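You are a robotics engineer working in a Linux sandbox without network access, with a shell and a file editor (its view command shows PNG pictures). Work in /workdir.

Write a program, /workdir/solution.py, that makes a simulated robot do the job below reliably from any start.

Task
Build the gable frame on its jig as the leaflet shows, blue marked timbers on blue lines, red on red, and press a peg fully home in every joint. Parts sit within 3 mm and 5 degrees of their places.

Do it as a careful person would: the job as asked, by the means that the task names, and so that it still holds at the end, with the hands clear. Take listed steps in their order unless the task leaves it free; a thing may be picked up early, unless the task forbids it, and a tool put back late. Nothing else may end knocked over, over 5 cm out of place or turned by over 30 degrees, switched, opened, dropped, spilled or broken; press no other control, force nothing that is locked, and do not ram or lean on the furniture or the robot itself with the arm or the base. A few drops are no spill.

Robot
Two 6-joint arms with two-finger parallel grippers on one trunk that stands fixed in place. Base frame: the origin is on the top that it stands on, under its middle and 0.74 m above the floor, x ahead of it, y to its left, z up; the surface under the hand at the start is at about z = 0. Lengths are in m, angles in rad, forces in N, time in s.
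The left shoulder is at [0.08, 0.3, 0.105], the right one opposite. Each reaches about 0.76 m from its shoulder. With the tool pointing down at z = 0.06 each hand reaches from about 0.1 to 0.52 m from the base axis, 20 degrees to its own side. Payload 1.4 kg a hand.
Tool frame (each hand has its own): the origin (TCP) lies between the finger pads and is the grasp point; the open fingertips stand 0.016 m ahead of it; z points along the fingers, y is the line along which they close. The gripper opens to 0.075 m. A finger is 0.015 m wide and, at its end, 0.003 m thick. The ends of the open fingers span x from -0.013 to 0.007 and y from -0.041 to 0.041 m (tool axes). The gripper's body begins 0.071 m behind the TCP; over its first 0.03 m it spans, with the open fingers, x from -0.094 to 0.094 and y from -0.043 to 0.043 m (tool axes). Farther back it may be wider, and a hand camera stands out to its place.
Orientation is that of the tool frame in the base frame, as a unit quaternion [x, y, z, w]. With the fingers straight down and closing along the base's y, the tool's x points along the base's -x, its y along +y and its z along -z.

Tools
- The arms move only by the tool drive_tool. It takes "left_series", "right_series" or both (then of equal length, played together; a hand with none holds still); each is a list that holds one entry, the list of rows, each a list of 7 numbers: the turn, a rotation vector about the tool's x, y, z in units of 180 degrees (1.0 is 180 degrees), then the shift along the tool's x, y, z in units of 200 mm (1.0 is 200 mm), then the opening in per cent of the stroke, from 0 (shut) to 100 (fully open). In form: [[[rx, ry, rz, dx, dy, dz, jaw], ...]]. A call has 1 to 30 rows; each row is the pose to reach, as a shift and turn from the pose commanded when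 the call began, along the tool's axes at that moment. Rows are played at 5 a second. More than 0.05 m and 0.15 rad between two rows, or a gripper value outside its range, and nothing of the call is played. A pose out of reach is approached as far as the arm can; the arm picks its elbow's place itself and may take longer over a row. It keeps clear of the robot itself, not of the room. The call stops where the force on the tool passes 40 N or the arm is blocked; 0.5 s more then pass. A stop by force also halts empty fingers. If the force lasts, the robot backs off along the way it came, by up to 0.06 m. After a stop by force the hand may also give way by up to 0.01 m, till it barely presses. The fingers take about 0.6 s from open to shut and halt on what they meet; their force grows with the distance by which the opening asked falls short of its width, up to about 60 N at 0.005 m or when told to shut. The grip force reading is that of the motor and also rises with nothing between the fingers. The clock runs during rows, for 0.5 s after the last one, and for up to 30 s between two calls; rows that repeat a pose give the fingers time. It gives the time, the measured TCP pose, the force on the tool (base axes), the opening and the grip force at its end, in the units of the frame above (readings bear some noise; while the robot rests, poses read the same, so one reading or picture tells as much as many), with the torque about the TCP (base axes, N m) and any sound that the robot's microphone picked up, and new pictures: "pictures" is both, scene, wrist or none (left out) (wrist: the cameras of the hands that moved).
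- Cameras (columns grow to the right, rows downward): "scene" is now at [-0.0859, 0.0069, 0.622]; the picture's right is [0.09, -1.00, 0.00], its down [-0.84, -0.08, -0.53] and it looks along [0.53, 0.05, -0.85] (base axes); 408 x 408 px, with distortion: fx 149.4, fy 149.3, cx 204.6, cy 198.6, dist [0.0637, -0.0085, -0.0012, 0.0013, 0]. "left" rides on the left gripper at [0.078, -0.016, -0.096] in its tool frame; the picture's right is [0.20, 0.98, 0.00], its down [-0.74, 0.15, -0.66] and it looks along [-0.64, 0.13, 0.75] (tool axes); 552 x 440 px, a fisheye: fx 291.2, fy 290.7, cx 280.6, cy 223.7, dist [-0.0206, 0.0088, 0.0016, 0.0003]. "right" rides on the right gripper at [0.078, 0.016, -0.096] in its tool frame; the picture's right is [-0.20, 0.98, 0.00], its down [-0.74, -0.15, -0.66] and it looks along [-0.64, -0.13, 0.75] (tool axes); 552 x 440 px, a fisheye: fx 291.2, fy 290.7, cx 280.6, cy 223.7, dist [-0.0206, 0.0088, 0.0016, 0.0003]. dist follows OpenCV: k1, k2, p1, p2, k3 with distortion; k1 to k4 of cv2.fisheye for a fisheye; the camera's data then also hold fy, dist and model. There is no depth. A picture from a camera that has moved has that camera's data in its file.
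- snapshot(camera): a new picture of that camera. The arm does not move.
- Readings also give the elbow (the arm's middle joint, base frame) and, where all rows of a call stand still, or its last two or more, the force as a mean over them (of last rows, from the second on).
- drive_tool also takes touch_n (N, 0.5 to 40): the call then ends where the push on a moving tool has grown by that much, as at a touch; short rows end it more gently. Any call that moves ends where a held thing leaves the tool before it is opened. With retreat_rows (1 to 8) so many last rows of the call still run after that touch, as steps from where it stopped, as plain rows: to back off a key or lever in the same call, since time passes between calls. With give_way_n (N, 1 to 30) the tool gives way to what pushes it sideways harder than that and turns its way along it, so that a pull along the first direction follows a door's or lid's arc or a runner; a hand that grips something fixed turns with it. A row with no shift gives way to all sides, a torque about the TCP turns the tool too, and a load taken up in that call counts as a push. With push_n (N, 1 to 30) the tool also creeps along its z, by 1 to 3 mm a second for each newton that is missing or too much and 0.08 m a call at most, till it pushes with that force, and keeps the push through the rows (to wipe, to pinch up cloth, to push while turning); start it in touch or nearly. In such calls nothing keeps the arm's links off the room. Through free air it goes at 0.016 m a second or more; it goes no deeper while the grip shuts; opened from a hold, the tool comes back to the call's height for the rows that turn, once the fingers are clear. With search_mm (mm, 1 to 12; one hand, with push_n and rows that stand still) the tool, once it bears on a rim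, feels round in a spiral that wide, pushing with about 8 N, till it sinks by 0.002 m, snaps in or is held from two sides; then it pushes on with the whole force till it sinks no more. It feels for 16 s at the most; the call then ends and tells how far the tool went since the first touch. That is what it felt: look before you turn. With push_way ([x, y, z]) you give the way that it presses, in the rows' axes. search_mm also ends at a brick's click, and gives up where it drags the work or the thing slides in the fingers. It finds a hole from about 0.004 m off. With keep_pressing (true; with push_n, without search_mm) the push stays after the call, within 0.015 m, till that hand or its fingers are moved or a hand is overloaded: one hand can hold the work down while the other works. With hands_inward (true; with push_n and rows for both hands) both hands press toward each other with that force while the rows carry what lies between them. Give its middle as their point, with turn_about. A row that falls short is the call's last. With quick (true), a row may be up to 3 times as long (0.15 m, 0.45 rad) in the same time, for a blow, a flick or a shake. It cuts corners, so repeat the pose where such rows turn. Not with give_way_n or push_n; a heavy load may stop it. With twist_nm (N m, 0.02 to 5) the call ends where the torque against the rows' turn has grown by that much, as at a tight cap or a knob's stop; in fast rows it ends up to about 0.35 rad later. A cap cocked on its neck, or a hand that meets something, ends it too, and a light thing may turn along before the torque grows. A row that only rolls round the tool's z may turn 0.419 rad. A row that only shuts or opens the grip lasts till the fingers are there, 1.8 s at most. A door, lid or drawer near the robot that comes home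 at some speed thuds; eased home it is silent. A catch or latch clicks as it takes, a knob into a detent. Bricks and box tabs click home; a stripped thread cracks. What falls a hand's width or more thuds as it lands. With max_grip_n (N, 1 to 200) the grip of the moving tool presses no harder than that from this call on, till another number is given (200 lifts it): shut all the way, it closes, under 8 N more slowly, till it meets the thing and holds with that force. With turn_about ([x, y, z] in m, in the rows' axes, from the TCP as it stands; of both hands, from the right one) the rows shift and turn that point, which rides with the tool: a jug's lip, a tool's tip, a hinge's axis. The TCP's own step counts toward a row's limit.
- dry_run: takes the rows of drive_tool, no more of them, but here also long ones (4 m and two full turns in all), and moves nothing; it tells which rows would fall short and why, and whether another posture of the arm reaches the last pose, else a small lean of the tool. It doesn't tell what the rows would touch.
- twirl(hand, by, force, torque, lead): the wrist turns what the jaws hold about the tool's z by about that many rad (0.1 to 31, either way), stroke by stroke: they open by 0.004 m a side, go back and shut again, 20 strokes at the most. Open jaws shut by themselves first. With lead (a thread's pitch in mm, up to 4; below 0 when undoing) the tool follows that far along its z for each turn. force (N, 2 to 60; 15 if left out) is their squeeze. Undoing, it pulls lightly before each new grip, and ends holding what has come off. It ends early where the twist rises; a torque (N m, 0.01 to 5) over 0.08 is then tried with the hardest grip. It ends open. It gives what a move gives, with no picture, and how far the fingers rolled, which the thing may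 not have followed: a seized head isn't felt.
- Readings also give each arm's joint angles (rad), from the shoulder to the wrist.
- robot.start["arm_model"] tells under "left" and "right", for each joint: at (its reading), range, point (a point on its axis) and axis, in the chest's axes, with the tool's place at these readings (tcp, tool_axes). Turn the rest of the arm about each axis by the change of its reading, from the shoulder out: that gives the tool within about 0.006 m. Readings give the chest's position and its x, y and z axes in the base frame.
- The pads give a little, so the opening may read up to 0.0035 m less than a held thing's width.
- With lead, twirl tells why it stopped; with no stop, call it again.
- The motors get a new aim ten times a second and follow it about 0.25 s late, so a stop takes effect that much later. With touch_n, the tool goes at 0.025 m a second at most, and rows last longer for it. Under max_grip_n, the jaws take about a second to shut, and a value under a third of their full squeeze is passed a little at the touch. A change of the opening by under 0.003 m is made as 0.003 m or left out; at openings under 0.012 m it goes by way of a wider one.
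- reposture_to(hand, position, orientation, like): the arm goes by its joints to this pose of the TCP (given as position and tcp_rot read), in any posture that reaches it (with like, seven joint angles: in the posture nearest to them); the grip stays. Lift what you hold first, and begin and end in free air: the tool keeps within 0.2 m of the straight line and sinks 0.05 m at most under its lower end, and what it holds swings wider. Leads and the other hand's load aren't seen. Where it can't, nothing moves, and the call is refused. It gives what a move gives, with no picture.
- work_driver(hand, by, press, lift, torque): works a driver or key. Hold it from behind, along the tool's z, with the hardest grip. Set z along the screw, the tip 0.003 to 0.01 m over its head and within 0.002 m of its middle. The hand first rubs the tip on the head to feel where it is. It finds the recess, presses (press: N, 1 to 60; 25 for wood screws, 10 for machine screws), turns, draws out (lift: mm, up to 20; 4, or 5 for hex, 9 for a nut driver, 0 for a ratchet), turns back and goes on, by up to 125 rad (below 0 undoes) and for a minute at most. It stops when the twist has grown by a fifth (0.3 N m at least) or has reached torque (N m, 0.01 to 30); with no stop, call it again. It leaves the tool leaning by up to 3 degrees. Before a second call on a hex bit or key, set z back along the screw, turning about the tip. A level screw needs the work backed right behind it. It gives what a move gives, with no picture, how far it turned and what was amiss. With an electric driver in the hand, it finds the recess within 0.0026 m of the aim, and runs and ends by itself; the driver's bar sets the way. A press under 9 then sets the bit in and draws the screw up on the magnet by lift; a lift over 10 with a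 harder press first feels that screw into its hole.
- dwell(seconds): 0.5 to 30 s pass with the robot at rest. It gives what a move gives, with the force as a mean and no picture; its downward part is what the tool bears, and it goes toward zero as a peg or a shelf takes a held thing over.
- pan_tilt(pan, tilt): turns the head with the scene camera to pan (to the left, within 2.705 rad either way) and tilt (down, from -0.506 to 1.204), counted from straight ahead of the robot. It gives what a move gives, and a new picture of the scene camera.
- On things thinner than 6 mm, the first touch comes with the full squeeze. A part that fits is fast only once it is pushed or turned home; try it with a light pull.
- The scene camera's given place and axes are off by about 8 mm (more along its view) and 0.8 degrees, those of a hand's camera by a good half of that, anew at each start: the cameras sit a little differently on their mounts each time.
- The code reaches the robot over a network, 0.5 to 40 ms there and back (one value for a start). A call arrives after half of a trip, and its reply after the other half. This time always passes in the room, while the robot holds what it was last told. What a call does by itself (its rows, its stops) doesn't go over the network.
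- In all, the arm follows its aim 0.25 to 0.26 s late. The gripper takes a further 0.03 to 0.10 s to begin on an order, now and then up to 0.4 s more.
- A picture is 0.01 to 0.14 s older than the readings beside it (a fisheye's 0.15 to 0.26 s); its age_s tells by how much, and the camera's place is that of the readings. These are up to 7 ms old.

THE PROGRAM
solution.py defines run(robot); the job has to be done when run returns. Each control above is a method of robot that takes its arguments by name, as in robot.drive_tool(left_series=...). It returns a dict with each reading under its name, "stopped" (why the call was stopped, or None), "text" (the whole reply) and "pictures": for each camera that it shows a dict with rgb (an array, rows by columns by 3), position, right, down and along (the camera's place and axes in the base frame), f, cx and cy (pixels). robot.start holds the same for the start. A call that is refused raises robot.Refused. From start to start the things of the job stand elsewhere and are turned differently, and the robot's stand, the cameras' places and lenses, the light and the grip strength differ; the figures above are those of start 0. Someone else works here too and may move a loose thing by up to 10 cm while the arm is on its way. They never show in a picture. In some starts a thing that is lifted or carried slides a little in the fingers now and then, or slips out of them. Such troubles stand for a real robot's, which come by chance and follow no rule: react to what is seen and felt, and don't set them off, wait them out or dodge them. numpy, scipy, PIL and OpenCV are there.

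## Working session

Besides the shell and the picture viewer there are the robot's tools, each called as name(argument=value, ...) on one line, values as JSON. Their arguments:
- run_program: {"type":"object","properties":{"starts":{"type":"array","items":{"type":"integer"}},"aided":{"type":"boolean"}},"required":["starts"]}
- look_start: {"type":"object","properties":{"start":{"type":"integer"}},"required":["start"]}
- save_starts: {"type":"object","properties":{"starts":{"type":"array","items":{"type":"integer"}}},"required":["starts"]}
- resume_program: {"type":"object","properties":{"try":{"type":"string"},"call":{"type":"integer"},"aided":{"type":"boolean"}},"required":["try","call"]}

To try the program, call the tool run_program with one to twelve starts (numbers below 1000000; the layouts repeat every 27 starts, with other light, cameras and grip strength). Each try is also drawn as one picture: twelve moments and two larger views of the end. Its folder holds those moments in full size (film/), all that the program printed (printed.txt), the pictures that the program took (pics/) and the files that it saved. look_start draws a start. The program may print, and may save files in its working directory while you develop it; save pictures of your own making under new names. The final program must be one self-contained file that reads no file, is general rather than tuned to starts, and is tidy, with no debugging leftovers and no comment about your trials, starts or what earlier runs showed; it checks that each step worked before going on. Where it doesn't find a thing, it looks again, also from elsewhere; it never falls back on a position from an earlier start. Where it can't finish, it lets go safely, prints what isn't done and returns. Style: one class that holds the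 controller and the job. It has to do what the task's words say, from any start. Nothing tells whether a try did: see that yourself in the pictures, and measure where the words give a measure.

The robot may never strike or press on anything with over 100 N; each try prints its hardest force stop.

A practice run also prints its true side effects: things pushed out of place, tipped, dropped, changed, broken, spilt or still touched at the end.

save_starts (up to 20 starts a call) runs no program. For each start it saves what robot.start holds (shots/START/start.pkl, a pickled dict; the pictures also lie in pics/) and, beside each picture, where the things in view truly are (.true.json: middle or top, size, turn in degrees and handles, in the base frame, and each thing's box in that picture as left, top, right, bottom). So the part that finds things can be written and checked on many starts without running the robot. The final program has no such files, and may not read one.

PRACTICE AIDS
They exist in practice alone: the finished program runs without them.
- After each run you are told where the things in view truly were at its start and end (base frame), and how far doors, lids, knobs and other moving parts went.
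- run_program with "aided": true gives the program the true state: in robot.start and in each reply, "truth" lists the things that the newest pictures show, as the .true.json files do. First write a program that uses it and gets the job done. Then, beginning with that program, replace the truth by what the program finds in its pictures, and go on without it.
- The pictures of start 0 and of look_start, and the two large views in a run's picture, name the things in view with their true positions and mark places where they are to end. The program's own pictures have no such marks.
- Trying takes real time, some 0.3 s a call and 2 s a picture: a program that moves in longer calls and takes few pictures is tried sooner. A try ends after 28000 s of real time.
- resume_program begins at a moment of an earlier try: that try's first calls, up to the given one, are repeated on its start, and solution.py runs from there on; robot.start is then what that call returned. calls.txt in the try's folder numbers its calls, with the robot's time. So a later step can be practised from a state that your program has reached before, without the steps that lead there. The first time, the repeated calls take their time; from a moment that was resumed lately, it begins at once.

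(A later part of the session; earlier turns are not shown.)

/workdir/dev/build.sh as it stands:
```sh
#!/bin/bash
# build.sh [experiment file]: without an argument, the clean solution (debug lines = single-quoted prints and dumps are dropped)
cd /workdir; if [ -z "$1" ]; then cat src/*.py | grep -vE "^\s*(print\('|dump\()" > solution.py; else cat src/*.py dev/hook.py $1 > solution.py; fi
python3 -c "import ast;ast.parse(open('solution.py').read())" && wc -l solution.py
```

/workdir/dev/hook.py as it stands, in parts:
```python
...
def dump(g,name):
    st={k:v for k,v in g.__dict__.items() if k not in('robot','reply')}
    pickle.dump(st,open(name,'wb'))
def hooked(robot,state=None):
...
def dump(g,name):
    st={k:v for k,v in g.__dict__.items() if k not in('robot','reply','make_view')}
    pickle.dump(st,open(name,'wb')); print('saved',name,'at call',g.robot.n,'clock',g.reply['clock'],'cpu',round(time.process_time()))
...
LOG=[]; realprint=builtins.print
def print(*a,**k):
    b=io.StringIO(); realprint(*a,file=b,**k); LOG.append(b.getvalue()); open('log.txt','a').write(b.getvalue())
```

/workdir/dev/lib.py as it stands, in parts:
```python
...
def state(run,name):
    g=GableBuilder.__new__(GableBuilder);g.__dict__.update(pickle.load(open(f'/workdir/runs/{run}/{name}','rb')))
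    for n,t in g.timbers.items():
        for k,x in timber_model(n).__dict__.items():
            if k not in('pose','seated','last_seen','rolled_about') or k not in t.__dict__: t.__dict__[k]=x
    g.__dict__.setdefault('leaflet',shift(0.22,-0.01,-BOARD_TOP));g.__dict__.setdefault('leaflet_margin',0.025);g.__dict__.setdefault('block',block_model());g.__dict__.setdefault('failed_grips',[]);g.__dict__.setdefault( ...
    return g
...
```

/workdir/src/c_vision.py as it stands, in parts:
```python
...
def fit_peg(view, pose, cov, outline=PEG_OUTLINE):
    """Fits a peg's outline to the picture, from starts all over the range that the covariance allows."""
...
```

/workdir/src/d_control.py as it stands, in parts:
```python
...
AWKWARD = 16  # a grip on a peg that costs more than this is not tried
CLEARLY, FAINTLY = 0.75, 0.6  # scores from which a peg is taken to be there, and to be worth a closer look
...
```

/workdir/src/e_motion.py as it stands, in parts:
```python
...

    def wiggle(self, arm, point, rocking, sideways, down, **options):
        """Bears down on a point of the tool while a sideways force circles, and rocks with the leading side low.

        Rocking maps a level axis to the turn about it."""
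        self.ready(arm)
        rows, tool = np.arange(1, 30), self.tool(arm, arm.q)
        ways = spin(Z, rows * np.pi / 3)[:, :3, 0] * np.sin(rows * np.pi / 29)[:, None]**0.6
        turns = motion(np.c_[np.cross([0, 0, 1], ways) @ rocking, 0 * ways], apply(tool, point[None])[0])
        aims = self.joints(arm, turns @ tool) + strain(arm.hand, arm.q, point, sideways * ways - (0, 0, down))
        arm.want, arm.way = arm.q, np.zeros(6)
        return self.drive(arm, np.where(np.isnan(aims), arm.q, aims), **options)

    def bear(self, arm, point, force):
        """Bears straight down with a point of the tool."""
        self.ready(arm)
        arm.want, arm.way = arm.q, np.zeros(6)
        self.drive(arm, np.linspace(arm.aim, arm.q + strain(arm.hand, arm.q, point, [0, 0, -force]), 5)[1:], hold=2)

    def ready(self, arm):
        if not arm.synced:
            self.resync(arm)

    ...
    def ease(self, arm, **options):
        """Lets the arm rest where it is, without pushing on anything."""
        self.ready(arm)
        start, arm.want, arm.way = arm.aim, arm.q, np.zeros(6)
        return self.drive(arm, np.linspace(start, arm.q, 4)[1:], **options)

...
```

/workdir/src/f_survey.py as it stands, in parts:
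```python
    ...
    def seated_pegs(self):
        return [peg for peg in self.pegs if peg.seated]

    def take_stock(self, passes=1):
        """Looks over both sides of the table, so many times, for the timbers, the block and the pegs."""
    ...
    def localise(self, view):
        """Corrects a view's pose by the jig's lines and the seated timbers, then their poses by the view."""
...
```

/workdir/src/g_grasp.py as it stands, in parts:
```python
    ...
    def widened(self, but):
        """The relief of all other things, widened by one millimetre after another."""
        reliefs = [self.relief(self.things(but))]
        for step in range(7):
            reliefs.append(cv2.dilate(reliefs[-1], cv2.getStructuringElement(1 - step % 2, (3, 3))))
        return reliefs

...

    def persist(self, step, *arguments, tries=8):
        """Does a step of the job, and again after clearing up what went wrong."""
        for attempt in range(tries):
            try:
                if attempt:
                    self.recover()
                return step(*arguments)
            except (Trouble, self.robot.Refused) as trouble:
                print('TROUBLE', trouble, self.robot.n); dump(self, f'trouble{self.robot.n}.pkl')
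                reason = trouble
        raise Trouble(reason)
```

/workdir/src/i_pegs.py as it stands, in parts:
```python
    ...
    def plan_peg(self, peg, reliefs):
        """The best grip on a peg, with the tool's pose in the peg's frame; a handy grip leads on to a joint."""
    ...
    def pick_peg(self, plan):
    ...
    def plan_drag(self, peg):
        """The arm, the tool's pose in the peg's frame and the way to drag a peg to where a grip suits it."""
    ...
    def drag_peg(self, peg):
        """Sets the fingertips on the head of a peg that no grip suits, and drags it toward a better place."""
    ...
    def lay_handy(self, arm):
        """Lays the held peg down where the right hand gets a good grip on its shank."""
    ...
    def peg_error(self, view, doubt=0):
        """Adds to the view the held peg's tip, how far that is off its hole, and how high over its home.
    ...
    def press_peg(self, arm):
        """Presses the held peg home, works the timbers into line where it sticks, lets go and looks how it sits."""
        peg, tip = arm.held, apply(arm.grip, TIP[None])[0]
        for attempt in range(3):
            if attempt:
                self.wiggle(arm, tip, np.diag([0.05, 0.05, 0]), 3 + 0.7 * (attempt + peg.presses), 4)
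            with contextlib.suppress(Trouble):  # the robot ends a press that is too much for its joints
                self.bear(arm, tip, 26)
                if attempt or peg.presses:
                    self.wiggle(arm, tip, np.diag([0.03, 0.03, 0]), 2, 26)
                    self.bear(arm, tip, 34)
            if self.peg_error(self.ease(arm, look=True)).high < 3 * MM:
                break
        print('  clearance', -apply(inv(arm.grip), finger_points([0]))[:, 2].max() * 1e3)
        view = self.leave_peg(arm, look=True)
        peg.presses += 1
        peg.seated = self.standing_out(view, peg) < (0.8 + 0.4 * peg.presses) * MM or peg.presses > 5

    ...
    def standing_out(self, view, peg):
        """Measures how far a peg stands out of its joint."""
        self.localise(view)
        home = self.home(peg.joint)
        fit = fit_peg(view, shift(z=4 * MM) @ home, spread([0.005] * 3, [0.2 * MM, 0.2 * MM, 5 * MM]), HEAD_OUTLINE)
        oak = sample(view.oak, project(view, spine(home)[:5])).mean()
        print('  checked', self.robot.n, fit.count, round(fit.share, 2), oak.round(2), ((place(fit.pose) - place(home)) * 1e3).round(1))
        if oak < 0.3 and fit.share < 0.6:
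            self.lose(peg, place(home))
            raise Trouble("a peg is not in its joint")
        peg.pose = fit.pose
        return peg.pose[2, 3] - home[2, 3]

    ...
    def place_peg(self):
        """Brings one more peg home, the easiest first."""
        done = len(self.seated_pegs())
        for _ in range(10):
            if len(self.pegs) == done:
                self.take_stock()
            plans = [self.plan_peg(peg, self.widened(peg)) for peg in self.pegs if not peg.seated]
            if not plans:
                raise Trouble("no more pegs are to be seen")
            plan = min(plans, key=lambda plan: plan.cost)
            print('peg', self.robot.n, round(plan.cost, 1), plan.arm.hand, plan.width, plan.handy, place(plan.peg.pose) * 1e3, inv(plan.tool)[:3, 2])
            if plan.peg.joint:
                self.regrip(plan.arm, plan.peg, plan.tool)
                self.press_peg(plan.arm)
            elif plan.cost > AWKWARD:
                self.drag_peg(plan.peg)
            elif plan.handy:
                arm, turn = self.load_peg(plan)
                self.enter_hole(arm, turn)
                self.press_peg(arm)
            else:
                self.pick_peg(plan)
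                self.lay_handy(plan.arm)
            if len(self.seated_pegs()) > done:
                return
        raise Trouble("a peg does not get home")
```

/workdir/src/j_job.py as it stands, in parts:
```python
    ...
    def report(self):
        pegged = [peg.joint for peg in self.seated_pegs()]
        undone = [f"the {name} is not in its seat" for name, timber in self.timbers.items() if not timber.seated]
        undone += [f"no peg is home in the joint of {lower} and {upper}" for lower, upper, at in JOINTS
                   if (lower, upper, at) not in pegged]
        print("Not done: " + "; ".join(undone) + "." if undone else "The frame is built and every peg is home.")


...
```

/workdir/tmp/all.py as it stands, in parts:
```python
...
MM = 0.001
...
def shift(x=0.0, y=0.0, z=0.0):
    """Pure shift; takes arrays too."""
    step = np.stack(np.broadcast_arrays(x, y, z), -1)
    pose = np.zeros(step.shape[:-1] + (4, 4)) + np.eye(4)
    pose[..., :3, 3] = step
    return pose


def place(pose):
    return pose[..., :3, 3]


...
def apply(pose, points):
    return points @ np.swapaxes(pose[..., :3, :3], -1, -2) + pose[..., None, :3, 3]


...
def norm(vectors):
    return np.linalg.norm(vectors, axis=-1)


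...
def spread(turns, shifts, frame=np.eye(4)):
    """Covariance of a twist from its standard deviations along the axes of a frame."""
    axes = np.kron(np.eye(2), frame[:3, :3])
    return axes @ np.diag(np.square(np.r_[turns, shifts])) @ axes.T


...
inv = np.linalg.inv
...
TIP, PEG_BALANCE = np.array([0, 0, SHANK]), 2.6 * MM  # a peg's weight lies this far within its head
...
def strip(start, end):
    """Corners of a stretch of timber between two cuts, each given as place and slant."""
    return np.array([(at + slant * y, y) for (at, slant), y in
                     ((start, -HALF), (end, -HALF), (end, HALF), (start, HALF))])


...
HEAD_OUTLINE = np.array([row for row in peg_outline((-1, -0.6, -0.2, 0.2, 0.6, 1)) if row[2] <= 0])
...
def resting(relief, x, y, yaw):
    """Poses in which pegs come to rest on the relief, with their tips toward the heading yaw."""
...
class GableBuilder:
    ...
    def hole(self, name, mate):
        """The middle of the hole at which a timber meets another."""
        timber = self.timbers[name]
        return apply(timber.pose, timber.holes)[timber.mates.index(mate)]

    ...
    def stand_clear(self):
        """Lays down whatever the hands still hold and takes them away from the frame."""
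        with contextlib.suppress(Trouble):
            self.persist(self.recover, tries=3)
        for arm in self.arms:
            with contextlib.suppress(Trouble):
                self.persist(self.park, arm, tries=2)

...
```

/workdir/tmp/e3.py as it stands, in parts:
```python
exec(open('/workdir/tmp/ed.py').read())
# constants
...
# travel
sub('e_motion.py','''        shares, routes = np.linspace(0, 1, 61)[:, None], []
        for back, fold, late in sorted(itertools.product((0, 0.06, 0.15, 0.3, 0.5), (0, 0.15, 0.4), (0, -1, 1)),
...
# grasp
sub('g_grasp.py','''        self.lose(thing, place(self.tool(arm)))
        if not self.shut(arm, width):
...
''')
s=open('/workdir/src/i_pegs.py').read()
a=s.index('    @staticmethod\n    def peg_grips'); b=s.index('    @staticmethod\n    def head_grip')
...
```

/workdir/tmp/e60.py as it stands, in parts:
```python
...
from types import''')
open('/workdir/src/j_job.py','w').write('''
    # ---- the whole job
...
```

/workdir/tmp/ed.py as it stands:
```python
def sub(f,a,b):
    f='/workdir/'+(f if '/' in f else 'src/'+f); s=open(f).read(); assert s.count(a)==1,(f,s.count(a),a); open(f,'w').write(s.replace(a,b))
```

```bash
cd /workdir; cat > tmp/e4.py <<'E'
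exec(open('/workdir/tmp/ed.py').read())
sub('e_motion.py','''    def wiggle(self, arm, point, rocking, sideways, down, **options):
        """Bears down on a point of the tool while a sideways force circles, and rocks with the leading side low.

        Rocking maps a level axis to the turn about it."""
        self.ready(arm)
        rows, tool = np.arange(1, 30), self.tool(arm, arm.q)
''','''    def wiggle(self, arm, point, rocking, sideways, down, toward=(0, 0), **options):
        """Bears down on a point of the tool while a sideways force circles, and rocks with the leading side low.

        Rocking maps a level axis to the turn about it; toward shifts the middle of the circles."""
        self.ready(arm)
        rows, tool = np.arange(1, 30), shift(*toward) @ self.tool(arm, arm.q)
''')
sub('i_pegs.py','''        peg, tip = arm.held, apply(arm.grip, TIP[None])[0]
        for attempt in range(3):
            if attempt:
                self.wiggle(arm, tip, np.diag([0.05, 0.05, 0]), 3 + 0.7 * (attempt + peg.presses), 4)
            with contextlib.suppress(Trouble):  # the robot ends a press that is too much for its joints
                self.bear(arm, tip, 26)
                if attempt or peg.presses:
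                    self.wiggle(arm, tip, np.diag([0.03, 0.03, 0]), 2, 26)
                    self.bear(arm, tip, 34)
            if self.peg_error(self.ease(arm, look=True)).high < 3 * MM:
                break
''','''        peg, tip = arm.held, apply(arm.grip, TIP[None])[0]
        for attempt in range(3):
            with contextlib.suppress(Trouble):  # the robot ends a press that is too much for its joints
                self.bear(arm, tip, 26)
                if attempt or peg.presses:
                    self.wiggle(arm, tip, np.diag([0.03, 0.03, 0]), 2, 26)
                    self.bear(arm, tip, 34)
            view = self.peg_error(self.ease(arm, look=True))
            if view.high < 3 * MM or attempt == 2:
                break
            toward = np.clip(self.hole(*peg.joint[:2]) - view.tip, -4 * MM, 4 * MM)[:2]
            self.wiggle(arm, tip, np.diag([0.05, 0.05, 0]), 3.5 + 0.7 * (attempt + peg.presses), 4, toward)
''')
sub('i_pegs.py','''        """Measures how far a peg stands out of its joint."""
        self.localise(view)
        home = self.home(peg.joint)
        fit = fit_peg(view, shift(z=4 * MM) @ home, spread([0.005] * 3, [0.2 * MM, 0.2 * MM, 5 * MM]), HEAD_OUTLINE)
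''','''        """Measures how far a peg stands out of its joint; one that is not plainly seen counts as half way in."""
        self.localise(view)
        home = self.home(peg.joint)
        fit = fit_peg(view, shift(z=4 * MM) @ home, spread([0.005] * 3, [0.2 * MM, 0.2 * MM, 5 * MM]), HEAD_OUTLINE)
''')
sub('i_pegs.py','''        peg.pose = fit.pose
        return peg.pose[2, 3] - home[2, 3]''','''        peg.pose = fit.pose if fit.share >= 0.6 else shift(z=7 * MM) @ home
        return peg.pose[2, 3] - home[2, 3]''')
sub('i_pegs.py','''        for _ in range(10):
            if len(self.pegs) == done:
                self.take_stock()
''','''        for _ in range(12):
            for passes in (1, 2):
                if len(self.pegs) == done:
                    self.take_stock(passes)
''')
sub('i_pegs.py','''            plan = min(plans, key=lambda plan: plan.cost)
            print('peg\'''','''            plan = min(plans, key=lambda plan: min(plan.cost, 100) + 100 * max(CLEARLY - plan.peg.score, 0))
            print('peg\'''')
sub('g_grasp.py','def persist(self, step, *arguments, tries=8):','def persist(self, step, *arguments, tries=20):')
sub('j_job.py','''        pegged = [peg.joint for peg in self.seated_pegs()]
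''','''        pegged = [peg.joint for peg in self.seated_pegs() if peg.pose[2, 3] < self.home(peg.joint)[2, 3] + 3 * MM]
''')
E
python3 tmp/e4.py; cat > tmp/t61.py <<'E'
exec(open('/workdir/dev/lib.py').read())
for f in sorted(glob.glob('runs/008_start*/s2.pkl'))+sorted(glob.glob('runs/036_start*/t7.pkl')):
    g=state(f.split('/')[1],f.split('/')[2]); g.robot=SimpleNamespace(n=0); g.failed_grips=[]
    pegs=sorted(g.pegs,key=lambda p:-p.score)[:11]; g.pegs=pegs
    for p in pegs: p.joint=None
    if '008' in f: g.leaflet_margin=0.012
    P=sorted([g.plan_peg(p,g.widened(p)) for p in pegs],key=lambda p:p.cost)
    print(f[5:],[f"{p.cost:.0f}{p.arm.hand[0]}{p.width*1e3:.0f}"+(str((place(inv(g.jig)@p.peg.pose)[:2]*1e3).round().astype(int)) if p.cost>9 else '') for p in P if p.cost>4])
    for p in P:
        if p.cost>AWKWARD:
            try: g.plan_drag(p.peg)
            except Trouble as e: print(e)
E
python3 tmp/t61.py
```

```text
008_start0/s2.pkl ['8r13', '8r35']
008_start11/s2.pkl ['6r8', '7r13', '7r8', '9r8[ 179 -216]', '21r35[ 299 -266]']
drag 0 44.264098775220035 [array([-0.022, -0.012,  0.   ])] [0.809 0.515 0.283] [100.  100.  100.  100.  100.   12.2  15.9   9.2   9.6  16.9 100.  100. ]
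008_start12/s2.pkl ['8r8']
008_start13/s2.pkl ['6r13', '7r8', '13r8[-208 -406]', '14r35[ -11 -211]']
008_start2/s2.pkl ['8l13', '16l13[-183 -147]']
008_start3/s2.pkl ['7r13', '12r35[ 212 -134]', '14r13[-169 -422]']
008_start4/s2.pkl ['7r13', '7l13', '8r13', '9r13', '12r13[-200 -404]', '13r13[ 178 -215]', '22r13[-234 -323]']
drag 0 41.492616100758084 [array([0.022, 0.012, 0.   ])] [ 0.829 -0.351  0.435] [ 10.1   7.9   9.   15.1  15.2  22.5  34.1 100.  100.   25.3  15.8  16.7]
008_start5/s2.pkl ['8r13', '10r35[  73 -217]', '10r13[-253  -79]', '14r8[-212 -337]']
008_start6/s2.pkl ['4r8', '6r13', '8r13', '13l13[-216 -361]']
008_start7/s2.pkl ['6r13', '6r13', '7r13', '8r8', '13r35[ -72 -344]', '13r35[-112 -213]']
008_start8/s2.pkl ['6r13', '6r13', '7r8', '7r8', '7r13', '11r13[-208 -367]', '15r13[  45 -215]']
036_start11/t7.pkl ['6r8', '7r13', '7r8', '7r8', '20r35[ 300 -268]']
drag 0 45.43202993567235 [array([-0.022, -0.012,  0.   ])] [0.809 0.515 0.283] [100.  100.  100.  100.  100.   11.4  16.5   9.3   9.5  17.9 100.  100. ]
036_start13/t7.pkl ['6r13', '7r8', '12r8[-208 -406]', '14r35[ -11 -212]']
036_start14/t7.pkl ['7r13', '7r8', '28r35[ 148 -214]', 'infr8[ 197 -144]']
drag 0 15.655092818427772 [array([-0.013, -0.022,  0.   ])] [ 0.969 -0.196 -0.149] [15.6 27.5  6.8  1.1  1.2  1.2  7. ]
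drag 0 34.305870608421486 [array([ 0.013, -0.022,  0.   ])] [ 0.882  0.179 -0.435] [  6.3 100.  100.    7.9]
036_start2/t7.pkl ['8l13', '15l13[-182 -147]']
036_start3/t7.pkl ['8r13', '9r13[ 213 -133]', '14r13[-170 -422]']
036_start7/t7.pkl ['6r13', '6r13', '7r13', '7r8', '12r35[-112 -213]', '13r35[ -70 -344]']
```

```bash
cd /workdir
cat > dev/x22.py <<'E'
def run(robot):
    g=hooked(robot); out=[]
    try:
        for arm in g.arms: g.persist(g.calibrate,arm,tries=3)
        g.persist(g.take_stock); dump(g,'survey.pkl')
        def step():
            plans=[p for p in (g.plan_peg(peg,g.widened(peg)) for peg in g.pegs) if p.cost>8.5 or getattr(p.peg,'dragged',0)]
            if not plans: return False
            plan=min(plans,key=lambda p:p.cost-100*getattr(p.peg,'dragged',0))
            s=f'{g.robot.n} c{plan.cost:.0f}{plan.arm.hand[0]}{plan.width*1e3:.0f}{(place(inv(g.jig)@plan.peg.pose)[:2]*1e3).round().astype(int)}'
            print('peg', g.robot.n, round(plan.cost, 1), plan.arm.hand, plan.width, plan.handy, place(plan.peg.pose) * 1e3, inv(plan.tool)[:3, 2])
            out.append(s)
            if plan.cost>AWKWARD:
                old=place(plan.peg.pose); g.drag_peg(plan.peg)
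                near=[p for p in g.pegs if norm(place(p.pose)-old)<0.05]
                if near:
                    p=min(near,key=lambda p:norm(place(p.pose)-old)); p.dragged=1; out[-1]+=f' drag{((place(p.pose)-old)*1e3).round().astype(int)}'
                else: out[-1]+=' drag?'
            else:
                g.pick_peg(plan); g.lay_handy(plan.arm); out[-1]+=' ok'
            return True
        for _ in range(10):
            if not g.persist(step,tries=6): break
    except Exception: print('CRASH',traceback.format_exc()[-600:])
    g.stand_clear()
    realprint(' | '.join(out)); realprint(''.join(l[8:60].strip()+'; ' for l in LOG if 'TROUBLE' in l or '~' in l)[-600:]+''.join(l for l in LOG if 'CRASH' in l),g.robot.n)
E
dev/build.sh dev/x22.py
```

```text
2223 solution.py
```

run_program(starts=[4,5,6,7,8,11,13,14], aided=true)

```text
start 4: the program ran to its end; ended at 375 s after 148 calls; force stops 1, the hardest at 40 N; side effects: none; picture: runs/037_start4/film.png
truly, at the start (base frame, m): tie beam middle [0.397, 0.324, 0.01], turned -5.0 degrees; collar beam middle [0.433, 0.538, 0.01], turned 100.0 degrees; blue marked post middle [0.292, 0.452, 0.01], turned 20.0 degrees; blue marked brace middle [0.279, -0.223, 0.01], turned -2.0 degrees; blue marked rafter middle [0.362, -0.158, 0.01], turned 0.0 degrees; red marked post middle [0.575, -0.265, 0.01], turned 103.0 degrees; red marked rafter middle [0.375, 0.385, 0.01], turned 0.0 degrees; oak peg middle [0.441, -0.404, 0.007], turned -3.0 degrees; oak peg middle [0.189, -0.276, 0.007], turned -126.0 degrees; oak peg middle [0.549, -0.134, 0.006], turned -66.0 degrees; oak peg middle [0.136, -0.242, 0.007], turned -57.0 degrees; oak peg middle [0.521, -0.284, 0.007],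 turned -82.0 degrees; oak peg middle [0.384, -0.213, 0.007], turned 160.0 degrees; oak peg middle [0.147, -0.172, 0.007], turned -101.0 degrees; oak peg middle [0.281, -0.458, 0.007], turned 74.0 degrees; peg block middle [0.375, -0.31, 0.013], turned -90.0 degrees
truly, at the end (base frame, m): tie beam middle [0.397, 0.324, 0.01], turned -5.0 degrees; collar beam middle [0.433, 0.538, 0.01], turned 100.0 degrees; blue marked post middle [0.292, 0.452, 0.01], turned 20.0 degrees; blue marked brace middle [0.279, -0.223, 0.01], turned -2.0 degrees; blue marked rafter middle [0.362, -0.158, 0.01], turned 0.0 degrees; red marked post middle [0.575, -0.265, 0.01], turned 103.0 degrees; red marked brace middle [0.628, 0.486, 0.01], turned 166.0 degrees; red marked rafter middle [0.375, 0.385, 0.01], turned 0.0 degrees; oak peg middle [0.57, -0.429, 0.007], turned 30.0 degrees; oak peg middle [0.441, -0.404, 0.007], turned -3.0 degrees; oak peg middle [0.189, -0.276, 0.007], turned -126.0 degrees; oak peg middle [0.49, -0.208, 0.006], turned -67.0 degrees; oak peg middle [0.136, -0.242, 0.007], turned -57.0 degrees; oak peg middle [0.521, -0.284, 0.007], turned -82.0 degrees; oak peg middle [0.111, -0.331, 0.006], turned -10.0 degrees; oak peg middle [0.222, -0.345, 0.006], turned -39.0 degrees
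86 c9r13[-241 -464] ok | 101 c12r13[-200 -404] | 114 c14r13[-199 -405] | 119 c15r35[ 179 -213] ok | 131 c22r13[-234 -324] | 137 c22r13[-234 -324] | 142 cinfr8[-258 -413]
the fingers missed the peg 111; a peg has moved 116; the left arm stopped short (out of reach) 133; a peg has moved 139; a peg is out of the fingers' reach 142;  148

start 5: the program ran to its end; ended at 346 s after 133 calls; force stops 0; side effects: none; picture: runs/037_start5/film.png
truly, at the start (base frame, m): tie beam middle [0.366, 0.273, 0.01], turned -1.0 degrees; collar beam middle [0.296, 0.436, 0.01], turned -4.0 degrees; blue marked post middle [0.459, 0.533, 0.01], turned -26.0 degrees; blue marked brace middle [0.286, -0.284, 0.01], turned 1.0 degrees; blue marked rafter middle [0.369, -0.23, 0.01], turned -1.0 degrees; red marked post middle [0.465, -0.275, 0.01], turned 0.0 degrees; red marked brace middle [0.575, 0.394, 0.01], turned -13.0 degrees; red marked rafter middle [0.354, 0.33, 0.01], turned -4.0 degrees; oak peg middle [0.636, -0.271, 0.007], turned 82.0 degrees; oak peg middle [0.168, -0.408, 0.007], turned -118.0 degrees; oak peg middle [0.158, -0.304, 0.007], turned 76.0 degrees; oak peg middle [0.169, -0.21, 0.007], turned -67.0 degrees; oak peg middle [0.117, -0.051, 0.007], turned -73.0 degrees; oak peg middle [0.47, -0.444, 0.007], turned 47.0 degrees; oak peg middle [0.441, -0.187, 0.007], turned -168.0 degrees; oak peg middle [0.348, -0.483, 0.007], turned -123.0 degrees
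truly, at the end (base frame, m): tie beam middle [0.366, 0.273, 0.01], turned -1.0 degrees; collar beam middle [0.296, 0.436, 0.01], turned -4.0 degrees; blue marked post middle [0.459, 0.533, 0.01], turned -26.0 degrees; blue marked brace middle [0.284, -0.286, 0.01], turned 1.0 degrees; blue marked rafter middle [0.369, -0.23, 0.01], turned -1.0 degrees; red marked post middle [0.465, -0.275, 0.01], turned 0.0 degrees; red marked brace middle [0.575, 0.394, 0.01], turned -13.0 degrees; red marked rafter middle [0.354, 0.33, 0.01], turned -4.0 degrees; oak peg middle [0.573, -0.321, 0.006], turned -159.0 degrees; oak peg middle [0.168, -0.408, 0.007], turned -118.0 degrees; oak peg middle [0.251, -0.154, 0.018], turned 22.0 degrees; oak peg middle [0.169, -0.21, 0.007], turned -67.0 degrees; oak peg middle [0.162, -0.086, 0.006], turned -117.0 degrees; oak peg middle [0.47, -0.444, 0.007], turned 47.0 degrees; oak peg middle [0.432, -0.149, 0.018], turned 135.0 degrees; oak peg middle [0.348, -0.483, 0.007], turned -123.0 degrees
87 c9r13[ 269 -304] | 93 c10r35[  74 -217] ok | 106 c10r13[-253  -80] ok | 118 c14r8[-212 -338] ok
a peg has moved 90;  133

start 6: the program ran to its end; ended at 532 s after 199 calls; force stops 0; side effects: none; picture: runs/037_start6/film.png
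truly, at the start (base frame, m): tie beam middle [0.412, 0.325, 0.01], turned -1.0 degrees; collar beam middle [0.385, 0.606, 0.01], turned 174.0 degrees; blue marked post middle [0.251, 0.493, 0.01], turned -32.0 degrees; blue marked brace middle [0.218, -0.222, 0.01], turned -11.0 degrees; blue marked rafter middle [0.375, -0.17, 0.01], turned 0.0 degrees; red marked post middle [0.572, -0.229, 0.01], turned -173.0 degrees; red marked brace middle [0.447, 0.454, 0.01], turned 2.0 degrees; red marked rafter middle [0.394, 0.38, 0.01], turned 2.0 degrees; oak peg middle [0.244, -0.417, 0.007], turned -5.0 degrees; oak peg middle [0.189, -0.35, 0.007], turned 141.0 degrees; oak peg middle [0.408, -0.229, 0.007], turned 66.0 degrees; oak peg middle [0.325, -0.141, 0.006], turned -111.0 degrees; oak peg middle [0.296, -0.405, 0.007], turned 80.0 degrees; oak peg middle [0.46, -0.129, 0.014], turned -68.0 degrees; oak peg middle [0.347, -0.44, 0.007], turned -156.0 degrees; oak peg middle [0.523, -0.324, 0.007], turned -3.0 degrees
truly, at the end (base frame, m): tie beam middle [0.412, 0.325, 0.01], turned -1.0 degrees; collar beam middle [0.385, 0.606, 0.01], turned 174.0 degrees; blue marked post middle [0.251, 0.493, 0.01], turned -32.0 degrees; blue marked brace middle [0.21, -0.212, 0.01], turned -32.0 degrees; blue marked rafter middle [0.375, -0.17, 0.01], turned 0.0 degrees; red marked post middle [0.572, -0.229, 0.01], turned -173.0 degrees; red marked brace middle [0.447, 0.454, 0.01], turned 2.0 degrees; red marked rafter middle [0.394, 0.38, 0.01], turned 2.0 degrees; oak peg middle [0.244, -0.417, 0.007], turned -5.0 degrees; oak peg middle [0.126, -0.355, 0.006], turned -107.0 degrees; oak peg middle [0.408, -0.229, 0.007], turned 66.0 degrees; oak peg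 middle [0.277, -0.104, 0.018], turned 179.0 degrees; oak peg middle [0.296, -0.405, 0.007], turned 80.0 degrees; oak peg middle [0.46, -0.129, 0.014], turned -68.0 degrees; oak peg middle [0.347, -0.44, 0.007], turned -156.0 degrees; oak peg middle [0.575, -0.403, 0.007], turned -151.0 degrees
86 c11r35[ -42 -221] ok | 99 c14l13[-217 -361] | 112 c15r13[-216 -361] | 124 c19l13[-216 -366] drag[-3 -3  0] | 130 c23r13[-219 -369] drag[ 2 -7  0] | 136 c16r13[-217 -376] drag[-1  2  0] | 142 c23r13[-218 -374] drag[ 0 -2  0] | 148 c22r13[-218 -376] drag[-2 -2  0] | 154 c18r13[-221 -378] drag[0 1 0] | 161 c22r13[-220 -376] | 166 c22r13[-220 -376] | 171 c22r13[-220 -376] | 176 c22r13[-220 -376] drag[ 0 -1  0] | 182 c18r13[-220 -377] drag[ 0 -4  0] | 188 c18r13[-221 -381] drag[-1  4  0]
the fingers missed the peg 109; the fingers missed the peg 122; the right arm stopped short (out of reach) 162; the right arm stopped short (out of reach) 167; the right arm stopped short (out of reach) 172;  199

start 7: the program ran to its end; ended at 278 s after 116 calls; force stops 0; side effects: none; picture: runs/037_start7/film.png
truly, at the start (base frame, m): tie beam middle [0.388, 0.344, 0.01], turned -1.0 degrees; collar beam middle [0.289, 0.502, 0.01], turned -2.0 degrees; blue marked post middle [0.375, 0.584, 0.01], turned -18.0 degrees; blue marked brace middle [0.285, -0.225, 0.01], turned 0.0 degrees; blue marked rafter middle [0.308, -0.18, 0.01], turned -3.0 degrees; red marked post middle [0.578, -0.252, 0.01], turned 25.0 degrees; red marked brace middle [0.471, 0.442, 0.01], turned -1.0 degrees; red marked rafter middle [0.385, 0.388, 0.01], turned 1.0 degrees; oak peg middle [0.12, -0.141, 0.007], turned 103.0 degrees; oak peg middle [0.3, -0.264, 0.007], turned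 -19.0 degrees; oak peg middle [0.446, -0.404, 0.007], turned -148.0 degrees; oak peg middle [0.415, -0.132, 0.012], turned -70.0 degrees; oak peg middle [0.347, -0.135, 0.012], turned -99.0 degrees; oak peg middle [0.492, -0.143, 0.006], turned -99.0 degrees; oak peg middle [0.563, -0.146, 0.006], turned 126.0 degrees; oak peg middle [0.474, -0.214, 0.007], turned -54.0 degrees
truly, at the end (base frame, m): tie beam middle [0.388, 0.344, 0.01], turned -1.0 degrees; collar beam middle [0.289, 0.502, 0.01], turned -2.0 degrees; blue marked post middle [0.375, 0.584, 0.01], turned -18.0 degrees; blue marked brace middle [0.289, -0.22, 0.01], turned -1.0 degrees; blue marked rafter middle [0.308, -0.18, 0.01], turned -3.0 degrees; red marked post middle [0.578, -0.252, 0.01], turned 25.0 degrees; red marked brace middle [0.471, 0.442, 0.01], turned -1.0 degrees; red marked rafter middle [0.385, 0.388, 0.01], turned 1.0 degrees; oak peg middle [0.12, -0.141, 0.007], turned 103.0 degrees; oak peg middle [0.401, -0.239, 0.006], turned -94.0 degrees; oak peg middle [0.446, -0.404, 0.007], turned -148.0 degrees; oak peg middle [0.168, -0.418, 0.007], turned -169.0 degrees; oak peg middle [0.415, -0.132, 0.012], turned -70.0 degrees; oak peg middle [0.347, -0.135, 0.012], turned -99.0 degrees; oak peg middle [0.492, -0.143, 0.006], turned -99.0 degrees; oak peg middle [0.563, -0.146, 0.006], turned 126.0 degrees
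85 c9r35[-110 -217] ok | 98 c13r35[ -71 -345] ok
 116

start 8: the program ran to its end; ended at 376 s after 149 calls; force stops 0; side effects: none; picture: runs/037_start8/film.png
truly, at the start (base frame, m): tie beam middle [0.381, 0.318, 0.01], turned -2.0 degrees; collar beam middle [0.439, 0.567, 0.01], turned 170.0 degrees; blue marked post middle [0.295, 0.559, 0.01], turned -85.0 degrees; blue marked brace middle [0.285, -0.225, 0.01], turned 0.0 degrees; blue marked rafter middle [0.375, -0.17, 0.01], turned 0.0 degrees; red marked post middle [0.463, -0.224, 0.01], turned 0.0 degrees; red marked brace middle [0.487, 0.489, 0.01], turned 18.0 degrees; red marked rafter middle [0.313, 0.409, 0.01], turned -3.0 degrees; oak peg middle [0.416, -0.135, 0.006], turned -66.0 degrees; oak peg middle [0.161, -0.287, 0.007], turned -175.0 degrees; oak peg middle [0.123, -0.191, 0.007], turned 85.0 degrees; oak peg middle [0.577, -0.356, 0.007], turned -60.0 degrees; oak peg middle [0.402, -0.463, 0.007], turned -4.0 degrees; oak peg middle [0.499, -0.139, 0.007], turned -167.0 degrees; oak peg middle [0.543, -0.171, 0.007], turned 23.0 degrees; oak peg middle [0.198, -0.379, 0.007], turned 51.0 degrees
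truly, at the end (base frame, m): tie beam middle [0.381, 0.318, 0.01], turned -2.0 degrees; collar beam middle [0.439, 0.567, 0.01], turned 170.0 degrees; blue marked post middle [0.295, 0.559, 0.01], turned -85.0 degrees; blue marked brace middle [0.285, -0.225, 0.01], turned 0.0 degrees; blue marked rafter middle [0.383, -0.203, 0.01], turned -5.0 degrees; red marked post middle [0.464, -0.233, 0.01], turned -6.0 degrees; red marked brace middle [0.487, 0.489, 0.01], turned 18.0 degrees; red marked rafter middle [0.313, 0.409, 0.01], turned -3.0 degrees; oak peg middle [0.373, -0.168, 0.006], turned -68.0 degrees; oak peg middle [0.19, -0.177, 0.006], turned -135.0 degrees; oak peg middle [0.123, -0.191, 0.007], turned 85.0 degrees; oak peg middle [0.577, -0.356, 0.007], turned -60.0 degrees; oak peg middle [0.402, -0.463, 0.007], turned -4.0 degrees; oak peg middle [0.429, -0.104, 0.018], turned -138.0 degrees; oak peg middle [0.543, -0.171, 0.007], turned 23.0 degrees; oak peg middle [0.198, -0.379, 0.007], turned 51.0 degrees
86 c11r35[ 130 -219] ok | 99 c11r13[-207 -367] | 111 c18r13[-209 -367] | 115 c13r13[-223 -359] ok | 127 cinfr8[  46 -215] drag[-2  0  0] | 134 c13r35[  43 -216] ok
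the fingers missed the peg 108; a peg has moved 113;  149

start 11: the program ran to its end; ended at 292 s after 115 calls; force stops 0; side effects: none; picture: runs/037_start11/film.png
truly, at the start (base frame, m): tie beam middle [0.388, 0.264, 0.01], turned -1.0 degrees; collar beam middle [0.38, 0.504, 0.01], turned 150.0 degrees; blue marked post middle [0.192, 0.336, 0.01], turned 15.0 degrees; blue marked brace middle [0.293, -0.278, 0.01], turned 3.0 degrees; blue marked rafter middle [0.374, -0.232, 0.01], turned 2.0 degrees; red marked post middle [0.483, -0.281, 0.01], turned -5.0 degrees; red marked brace middle [0.556, 0.383, 0.01], turned -10.0 degrees; red marked rafter middle [0.458, 0.324, 0.01], turned -1.0 degrees; oak peg middle [0.168, -0.107, 0.007], turned 104.0 degrees; oak peg middle [0.17, -0.253, 0.007], turned 111.0 degrees; oak peg middle [0.207, -0.425, 0.007], turned -65.0 degrees; oak peg middle [0.669, -0.238, 0.007], turned -76.0 degrees; oak peg middle [0.269, -0.443, 0.007], turned 22.0 degrees; oak peg middle [0.622, -0.254, 0.007], turned 149.0 degrees; oak peg middle [0.165, -0.345, 0.007], turned 100.0 degrees; oak peg middle [0.551, -0.186, 0.007], turned -18.0 degrees
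truly, at the end (base frame, m): tie beam middle [0.388, 0.264, 0.01], turned -1.0 degrees; collar beam middle [0.38, 0.504, 0.01], turned 150.0 degrees; blue marked post middle [0.192, 0.336, 0.01], turned 15.0 degrees; blue marked brace middle [0.293, -0.278, 0.01], turned 3.0 degrees; blue marked rafter middle [0.374, -0.232, 0.01], turned 2.0 degrees; red marked post middle [0.483, -0.281, 0.01], turned -5.0 degrees; red marked brace middle [0.556, 0.383, 0.01], turned -10.0 degrees; red marked rafter middle [0.458, 0.324, 0.01], turned -1.0 degrees; oak peg middle [0.168, -0.107, 0.007], turned 104.0 degrees; oak peg middle [0.17, -0.253, 0.007], turned 111.0 degrees; oak peg middle [0.207, -0.425, 0.007], turned -65.0 degrees; oak peg middle [0.429, -0.158, 0.018], turned -114.0 degrees; oak peg middle [0.269, -0.443, 0.007], turned 22.0 degrees; oak peg middle [0.61, -0.261, 0.006], turned -118.0 degrees; oak peg middle [0.165, -0.345, 0.007], turned 100.0 degrees; oak peg middle [0.551, -0.186, 0.007], turned -18.0 degrees
86 cinfr8[ 302 -267] drag[-6 -1  0] | 93 c12r35[ 296 -268] ok | 106 c12r35[ 256 -284]
a peg has moved 108;  115

start 13: the program ran to its end; ended at 276 s after 115 calls; force stops 0; side effects: none; picture: runs/037_start13/film.png
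truly, at the start (base frame, m): tie beam middle [0.467, 0.337, 0.01], turned 2.0 degrees; collar beam middle [0.415, 0.569, 0.01], turned 179.0 degrees; blue marked post middle [0.271, 0.48, 0.01], turned -159.0 degrees; blue marked brace middle [0.285, -0.225, 0.01], turned 0.0 degrees; blue marked rafter middle [0.342, -0.183, 0.01], turned -1.0 degrees; red marked post middle [0.674, -0.213, 0.01], turned -163.0 degrees; red marked brace middle [0.595, 0.484, 0.01], turned 130.0 degrees; red marked rafter middle [0.346, 0.387, 0.01], turned -1.0 degrees; oak peg middle [0.562, -0.197, 0.007], turned -124.0 degrees; oak peg middle [0.484, -0.133, 0.012], turned -85.0 degrees; oak peg middle [0.553, -0.276, 0.007], turned -163.0 degrees; oak peg middle [0.23, -0.286, 0.007], turned -49.0 degrees; oak peg middle [0.548, -0.347, 0.007], turned -40.0 degrees; oak peg middle [0.335, -0.401, 0.007], turned 19.0 degrees; oak peg middle [0.361, -0.131, 0.006], turned -84.0 degrees; oak peg middle [0.463, -0.422, 0.007], turned 24.0 degrees
truly, at the end (base frame, m): tie beam middle [0.467, 0.337, 0.01], turned 2.0 degrees; collar beam middle [0.415, 0.569, 0.01], turned 179.0 degrees; blue marked post middle [0.271, 0.48, 0.01], turned -159.0 degrees; blue marked brace middle [0.285, -0.225, 0.01], turned 0.0 degrees; blue marked rafter middle [0.342, -0.183, 0.01], turned -1.0 degrees; red marked post middle [0.674, -0.213, 0.01], turned -163.0 degrees; red marked brace middle [0.595, 0.484, 0.01], turned 130.0 degrees; red marked rafter middle [0.346, 0.387, 0.01], turned -1.0 degrees; oak peg middle [0.562, -0.197, 0.007], turned -124.0 degrees; oak peg middle [0.249, -0.353, 0.006], turned 179.0 degrees; oak peg middle [0.484, -0.133, 0.012], turned -85.0 degrees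; oak peg middle [0.553, -0.276, 0.007], turned -163.0 degrees; oak peg middle [0.23, -0.286, 0.007], turned -49.0 degrees; oak peg middle [0.548, -0.347, 0.007], turned -40.0 degrees; oak peg middle [0.335, -0.401, 0.007], turned 19.0 degrees; oak peg middle [0.282, -0.105, 0.018], turned -46.0 degrees
85 c12r8[-207 -406] ok | 100 c14r35[ -11 -211] ok
 115

start 14: the program ran to its end; ended at 330 s after 132 calls; force stops 0; side effects: none; picture: runs/037_start14/film.png
truly, at the start (base frame, m): tie beam middle [0.41, 0.323, 0.01], turned 0.0 degrees; collar beam middle [0.176, 0.472, 0.01], turned 179.0 degrees; blue marked post middle [0.295, 0.593, 0.01], turned -50.0 degrees; blue marked brace middle [0.285, -0.225, 0.01], turned 0.0 degrees; blue marked rafter middle [0.334, -0.181, 0.01], turned 2.0 degrees; red marked post middle [0.583, -0.192, 0.01], turned 12.0 degrees; red marked brace middle [0.554, 0.482, 0.01], turned -109.0 degrees; red marked rafter middle [0.31, 0.396, 0.01], turned 12.0 degrees; oak peg middle [0.211, -0.368, 0.007], turned 54.0 degrees; oak peg middle [0.564, -0.275, 0.007], turned 128.0 degrees; oak peg middle [0.586, -0.331, 0.007], turned 14.0 degrees; oak peg middle [0.367, -0.364, 0.006], turned -101.0 degrees; oak peg middle [0.567, -0.066, 0.006], turned -17.0 degrees; oak peg middle [0.466, -0.328, 0.025], turned 54.0 degrees; oak peg middle [0.272, -0.394, 0.007], turned -101.0 degrees; oak peg middle [0.515, -0.305, 0.007], turned 80.0 degrees
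truly, at the end (base frame, m): tie beam middle [0.41, 0.323, 0.01], turned 0.0 degrees; collar beam middle [0.176, 0.472, 0.01], turned 179.0 degrees; blue marked post middle [0.295, 0.593, 0.01], turned -50.0 degrees; blue marked brace middle [0.285, -0.225, 0.01], turned 0.0 degrees; blue marked rafter middle [0.334, -0.181, 0.01], turned 2.0 degrees; red marked post middle [0.582, -0.192, 0.01], turned 13.0 degrees; red marked brace middle [0.554, 0.482, 0.01], turned -109.0 degrees; red marked rafter middle [0.31, 0.396, 0.01], turned 12.0 degrees; oak peg middle [0.211, -0.368, 0.007], turned 54.0 degrees; oak peg middle [0.564, -0.275, 0.007], turned 128.0 degrees; oak peg middle [0.586, -0.331, 0.007], turned 14.0 degrees; oak peg middle [0.367, -0.364, 0.006], turned -101.0 degrees; oak peg middle [0.583, -0.07, 0.006], turned -22.0 degrees; oak peg middle [0.466, -0.328, 0.025], turned 54.0 degrees; oak peg middle [0.272, -0.394, 0.007], turned -101.0 degrees; oak peg middle [0.515, -0.305, 0.007], turned 80.0 degrees
85 c14r35[ 148 -215] | 98 c16r35[ 148 -214] | 103 c14r35[ 139 -210] ok | 116 cinfr8[ 197 -145] drag[2 3 0] | 122 cinfr8[ 198 -142] drag?
the fingers missed the peg 95; a peg has moved 100;  132
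```

```bash
cd /workdir; for s in 6 4 8 14 11; do echo == $s; sed -n '/saved survey/,$p' runs/037_start$s/log.txt | grep -v saved | sed 's/out of reach, approached as far as the arm can//; s/drive_tool None//; s/0000000000001//' | cut -c1-190; done
```

```text
== 6
peg 86 11.5 right 0.035 False [ 323.883 -138.3      6.5  ] [-0.292  0.955  0.044]
    descended [1.  0.  0.9]
   picked 93 0.72 0.034
peg 99 13.6 left 0.01300 False [ 150.222 -280.951    6.5  ] [0.788 0.296 0.539]
    descended [-0.2 -2.9 10.5]
    again [ 0.4 -3.9 10.3]
TROUBLE the fingers missed the peg 109
peg 112 15.2 right 0.01300 False [ 151.131 -280.222    6.501] [ 0.755 -0.29   0.588]
    descended [ 0.4  0.5 11.8]
    again [ 0.5  0.3 11. ]
TROUBLE the fingers missed the peg 122
peg 124 18.7 left 0.01300 False [ 151.982 -285.343    6.503] [0.788 0.296 0.539]
drag 124 43.17609463892893 [array([0.025, 0.   , 0.   ])] [ 0.936 -0.075  0.343] [ 9.3 11.6 12.5 21.1 17.  21.  14.1 10.9 10.3]
peg 130 23.5 right 0.01300 False [ 148.679 -288.699    6.5  ] [0.755 0.29  0.588]
drag 130 47.19373510787164 [array([0.025, 0.   , 0.   ])] [0.882 0.181 0.434] [10.4 10.6 15.6 15.6 16.6 24.6 17.2 13.5 12.1]
peg 136 16.4 right 0.01300 False [ 150.778 -295.775    6.5  ] [0.755 0.29  0.588]
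drag 136 47.427996463297205 [array([0.025, 0.   , 0.   ])] [ 0.825 -0.399  0.399] [10.  10.5 17.7 19.7 23.2 21.2 15.  13.6 11.5]
peg 142 22.9 right 0.01300 False [ 149.713 -293.571    6.5  ] [0.755 0.29  0.588]
drag 142 50.045952081801744 [array([0.025, 0.   , 0.   ])] [ 0.911 -0.167  0.378] [10.2 10.6 17.4 18.9 20.3 22.4 15.8 13.1 11.9]
peg 148 21.8 right 0.01300 False [ 149.502 -295.542    6.5  ] [0.835 0.29  0.468]
drag 148 51.32254476553289 [array([0.025, 0.   , 0.   ])] [ 0.936 -0.075  0.343] [10.3 10.8 17.8 19.6 23.  21.8 15.4 13.8 11.7]
    detour 148 0.022345161220037164
peg 154 17.9 right 0.01300 False [ 147.18  -297.314    6.5  ] [0.755 0.29  0.588]
drag 154 54.43058641253085 [array([0.025, 0.   , 0.   ])] [ 0.809 -0.565  0.164] [10.9 11.5 20.1 21.6 24.5 22.8 15.6 14.  11.8]
   ! 155  ["right hand : row 6 (row 6: the arm would meet the robot's body; short by 0.002 m and 0.122 rad)"]
peg 161 21.6 right 0.01300 False [ 147.451 -295.921    6.5  ] [0.835 0.29  0.468]
drag 161 55.08839819725282 [array([0.025, 0.   , 0.   ])] [0.882 0.181 0.434] [10.8 11.4 19.9 23.  23.5 23.  15.2 12.9 11.6]
   ! 162  ["right hand : row 8 (row 8: the arm would meet the robot's body; short by 0.004 m and 0.105 rad)"]
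TROUBLE the right arm stopped short (out of reach) 162
peg 166 21.6 right 0.01300 False [ 147.451 -295.921    6.5  ] [0.835 0.29  0.468]
drag 166 55.121242128144 [array([0.025, 0.   , 0.   ])] [ 0.88  -0.296  0.372] [10.8 11.4 19.9 23.  23.5 23.  15.2 12.9 11.6]
   ! 167  ["right hand : row 5 (row 5: the arm would meet the robot's body; short by 0.004 m and 0.122 rad)"]
TROUBLE the right arm stopped short (out of reach) 167
peg 171 21.6 right 0.01300 False [ 147.451 -295.921    6.5  ] [0.835 0.29  0.468]
drag 171 55.41379502494458 [array([0.025, 0.   , 0.   ])] [0.732 0.482 0.482] [10.8 11.4 19.9 23.  23.5 23.  15.2 12.9 11.6]
   ! 172  ["right hand : row 9 (row 9: the arm would meet the robot's body; short by 0.001 m and 0.07 rad)"]
TROUBLE the right arm stopped short (out of reach) 172
peg 176 21.6 right 0.01300 False [ 147.451 -295.921    6.5  ] [0.835 0.29  0.468]
drag 176 56.30044600187645 [array([0.025, 0.   , 0.   ])] [ 0.825 -0.399  0.399] [10.8 11.4 19.9 23.  23.5 23.  15.2 12.9 11.6]
peg 182 18.0 right 0.01300 False [ 147.315 -296.916    6.5  ] [0.755 0.29  0.588]
drag 182 57.43860613081658 [array([0.025, 0.   , 0.   ])] [0.825 0.399 0.399] [10.8 11.5 20.1 23.6 26.6 23.  15.2 12.9 11.6]
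peg 188 18.4 right 0.01300 False [ 147.008 -300.704    6.5  ] [0.755 0.29  0.588]
drag 188 55.56115552066498 [array([0.025, 0.   , 0.   ])] [ 0.816 -0.558  0.149] [10.9 11.8 20.2 23.9 29.8 22.9 15.4 19.  11.3]
    detour 189 0.024222265203400477
== 4
peg 86 8.8 right 0.01300 False [ 118.194 -385.637    6.5  ] [ 0.788 -0.296  0.539]
   ! 88  ["right hand : row 13 (row 13: the arm would meet the robot's body; short by 0.007 m and 0.052 rad)"]
   ! 91  ["right hand : row 6 (row 6: the arm would meet the robot's body; short by 0.005 m and 0.017 rad)"]
    descended [-1.3  1.9  1.8]
   picked 95 0.92 0.0109
peg 101 11.8 right 0.01300 False [ 159.907 -325.57     6.5  ] [0.835 0.29  0.468]
    detour 101 0.018295795643794004
    descended [ 0.3 -0.1  7.2]
    again [ 0.5 -0.8  6.2]
   ! 107 drive_tool stopped in row 2 (right hand): the force on the tool passed its limit at 40 N (the readings are from after the stop); the commanded pose is now the measured one []
TROUBLE the fingers missed the peg 111
peg 114 13.5 right 0.01300 False [ 160.828 -326.809    6.505] [0.955 0.29  0.059]
TROUBLE a peg has moved 116
peg 119 14.5 right 0.035 False [ 537.976 -134.469    6.5  ] [ 0.09  -0.995  0.043]
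    descended [-0.6 -0.9  1.3]
   picked 125 0.93 0.0339
peg 131 22.2 right 0.01300 False [ 124.902 -245.625    6.5  ] [ 0.93  -0.29   0.226]
drag 131 42.540280803384036 [array([0.022, 0.012, 0.   ])] [ 0.829 -0.351  0.435] [ 11.1   8.3  10.5  14.8  16.4  23.6  34.2 100.   29.8  18.3  17.3]
   ! 133  ['left hand : row 20 (row 20: the arm would meet the other arm; short by 0.009 m and 0.017 rad)']
TROUBLE the left arm stopped short (out of reach) 133
peg 137 22.2 right 0.01300 False [ 124.902 -245.625    6.5  ] [ 0.93  -0.29   0.226]
drag 137 47.39991888448696 [array([0.022, 0.012, 0.   ])] [ 0.609 -0.641  0.467] [ 11.1   8.3  10.5  14.8  16.4  23.6  34.2 100.   29.8  18.3  17.3]
TROUBLE a peg has moved 139
peg 142 inf right 0.008 False [ 101.48  -335.145    6.5  ] [-0.825  0.     0.565]
drag 142 inf [array([0.025, 0.   , 0.   ])] [0.513 0.351 0.783] [19.5 35.3 15.6 13.8 14.6]
TROUBLE a peg is out of the fingers' reach 142
== 8
peg 86 11.2 right 0.035 False [ 497.476 -132.019    6.5  ] [ 0.196  0.98  -0.03 ]
    descended [-0.9 -2.3  0.4]
   picked 93 0.91 0.0339
peg 99 11.4 right 0.01300 False [ 161.917 -284.459    6.5  ] [ 0.835 -0.29   0.468]
    descended [ 1.1 -0.1  4.9]
    again [1.  1.6 3.4]
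TROUBLE the fingers missed the peg 108
peg 111 17.7 right 0.01300 False [ 160.725 -285.197    6.5  ] [ 0.835 -0.29   0.468]
drag 111 39.360025229252095 [array([0.013, 0.022, 0.   ])] [ 0.9   -0.308  0.308] [16.3  8.6  7.9  8.5 11.1 15.2 19.4 20.7 20.2 15.7 12.7 13. ]
TROUBLE a peg has moved 113
peg 115 13.3 right 0.01300 False [ 146.697 -276.682    6.5  ] [0.989 0.    0.149]
    descended [ 0.4 -0.6  0.8]
   picked 121 0.97 0.0115
    detour 121 0.043949505693302415
peg 127 inf right 0.008 False [ 412.973 -129.446    6.5  ] [-0.825  0.     0.565]
drag 127 103.58154182352061 [array([-0.025,  0.   ,  0.   ])] [0.989 0.    0.149] [100 100 100 100]
peg 134 12.6 right 0.035 False [ 410.477 -129.643    6.5  ] [0.292 0.955 0.044]
    descended [ 0.8  0.3 -0.7]
   picked 140 0.95 0.0339
== 14
peg 85 14.0 right 0.035 False [ 513.145 -130.432    6.5  ] [ 0.244 -0.955  0.167]
    descended [-0.1  2.1  7. ]
    again [-0.4  2.3  6.6]
TROUBLE the fingers missed the peg 95
peg 98 15.7 right 0.035 False [ 513.356 -129.987    6.499] [-0.266  0.955  0.129]
TROUBLE a peg has moved 100
peg 103 13.8 right 0.035 False [ 504.435 -125.301    6.5  ] [ 0. -1.  0.]
    descended [-0.4 -0.2  0.6]
   picked 109 0.88 0.0338
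peg 116 inf right 0.008 False [560.958 -60.332   6.5  ] [-0.825  0.     0.565]
drag 116 34.1629640775682 [array([ 0.013, -0.022,  0.   ])] [ 0.882  0.179 -0.435] [  6.3 100.  100.    7.9]
peg 122 inf right 0.008 False [562.592 -57.273   6.5  ] [-0.825  0.     0.565]
drag 122 36.412845128671975 [array([ 0.013, -0.022,  0.   ])] [ 0.732 -0.    -0.682] [ 12.2 100.  100.    7.8]
== 11
peg 86 inf right 0.008 False [ 670.251 -247.064    6.5  ] [-0.825  0.     0.565]
drag 86 46.820328291948854 [array([-0.013, -0.022,  0.   ])] [0.825 0.565 0.   ] [100.  100.  100.  100.  100.   12.   16.6   9.3   9.7 100.  100.  100. ]
peg 93 12.4 right 0.035 False [ 664.456 -248.352    6.5  ] [-0.082 -0.995  0.056]
    descended [1.2 0.8 5.9]
    again [ 0.9 -1.3 -0.9]
   picked 100 0.98 0.034
peg 106 11.8 right 0.035 False [ 623.824 -263.666    6.5  ] [ 0.164  0.98  -0.112]
TROUBLE a peg has moved 108
```

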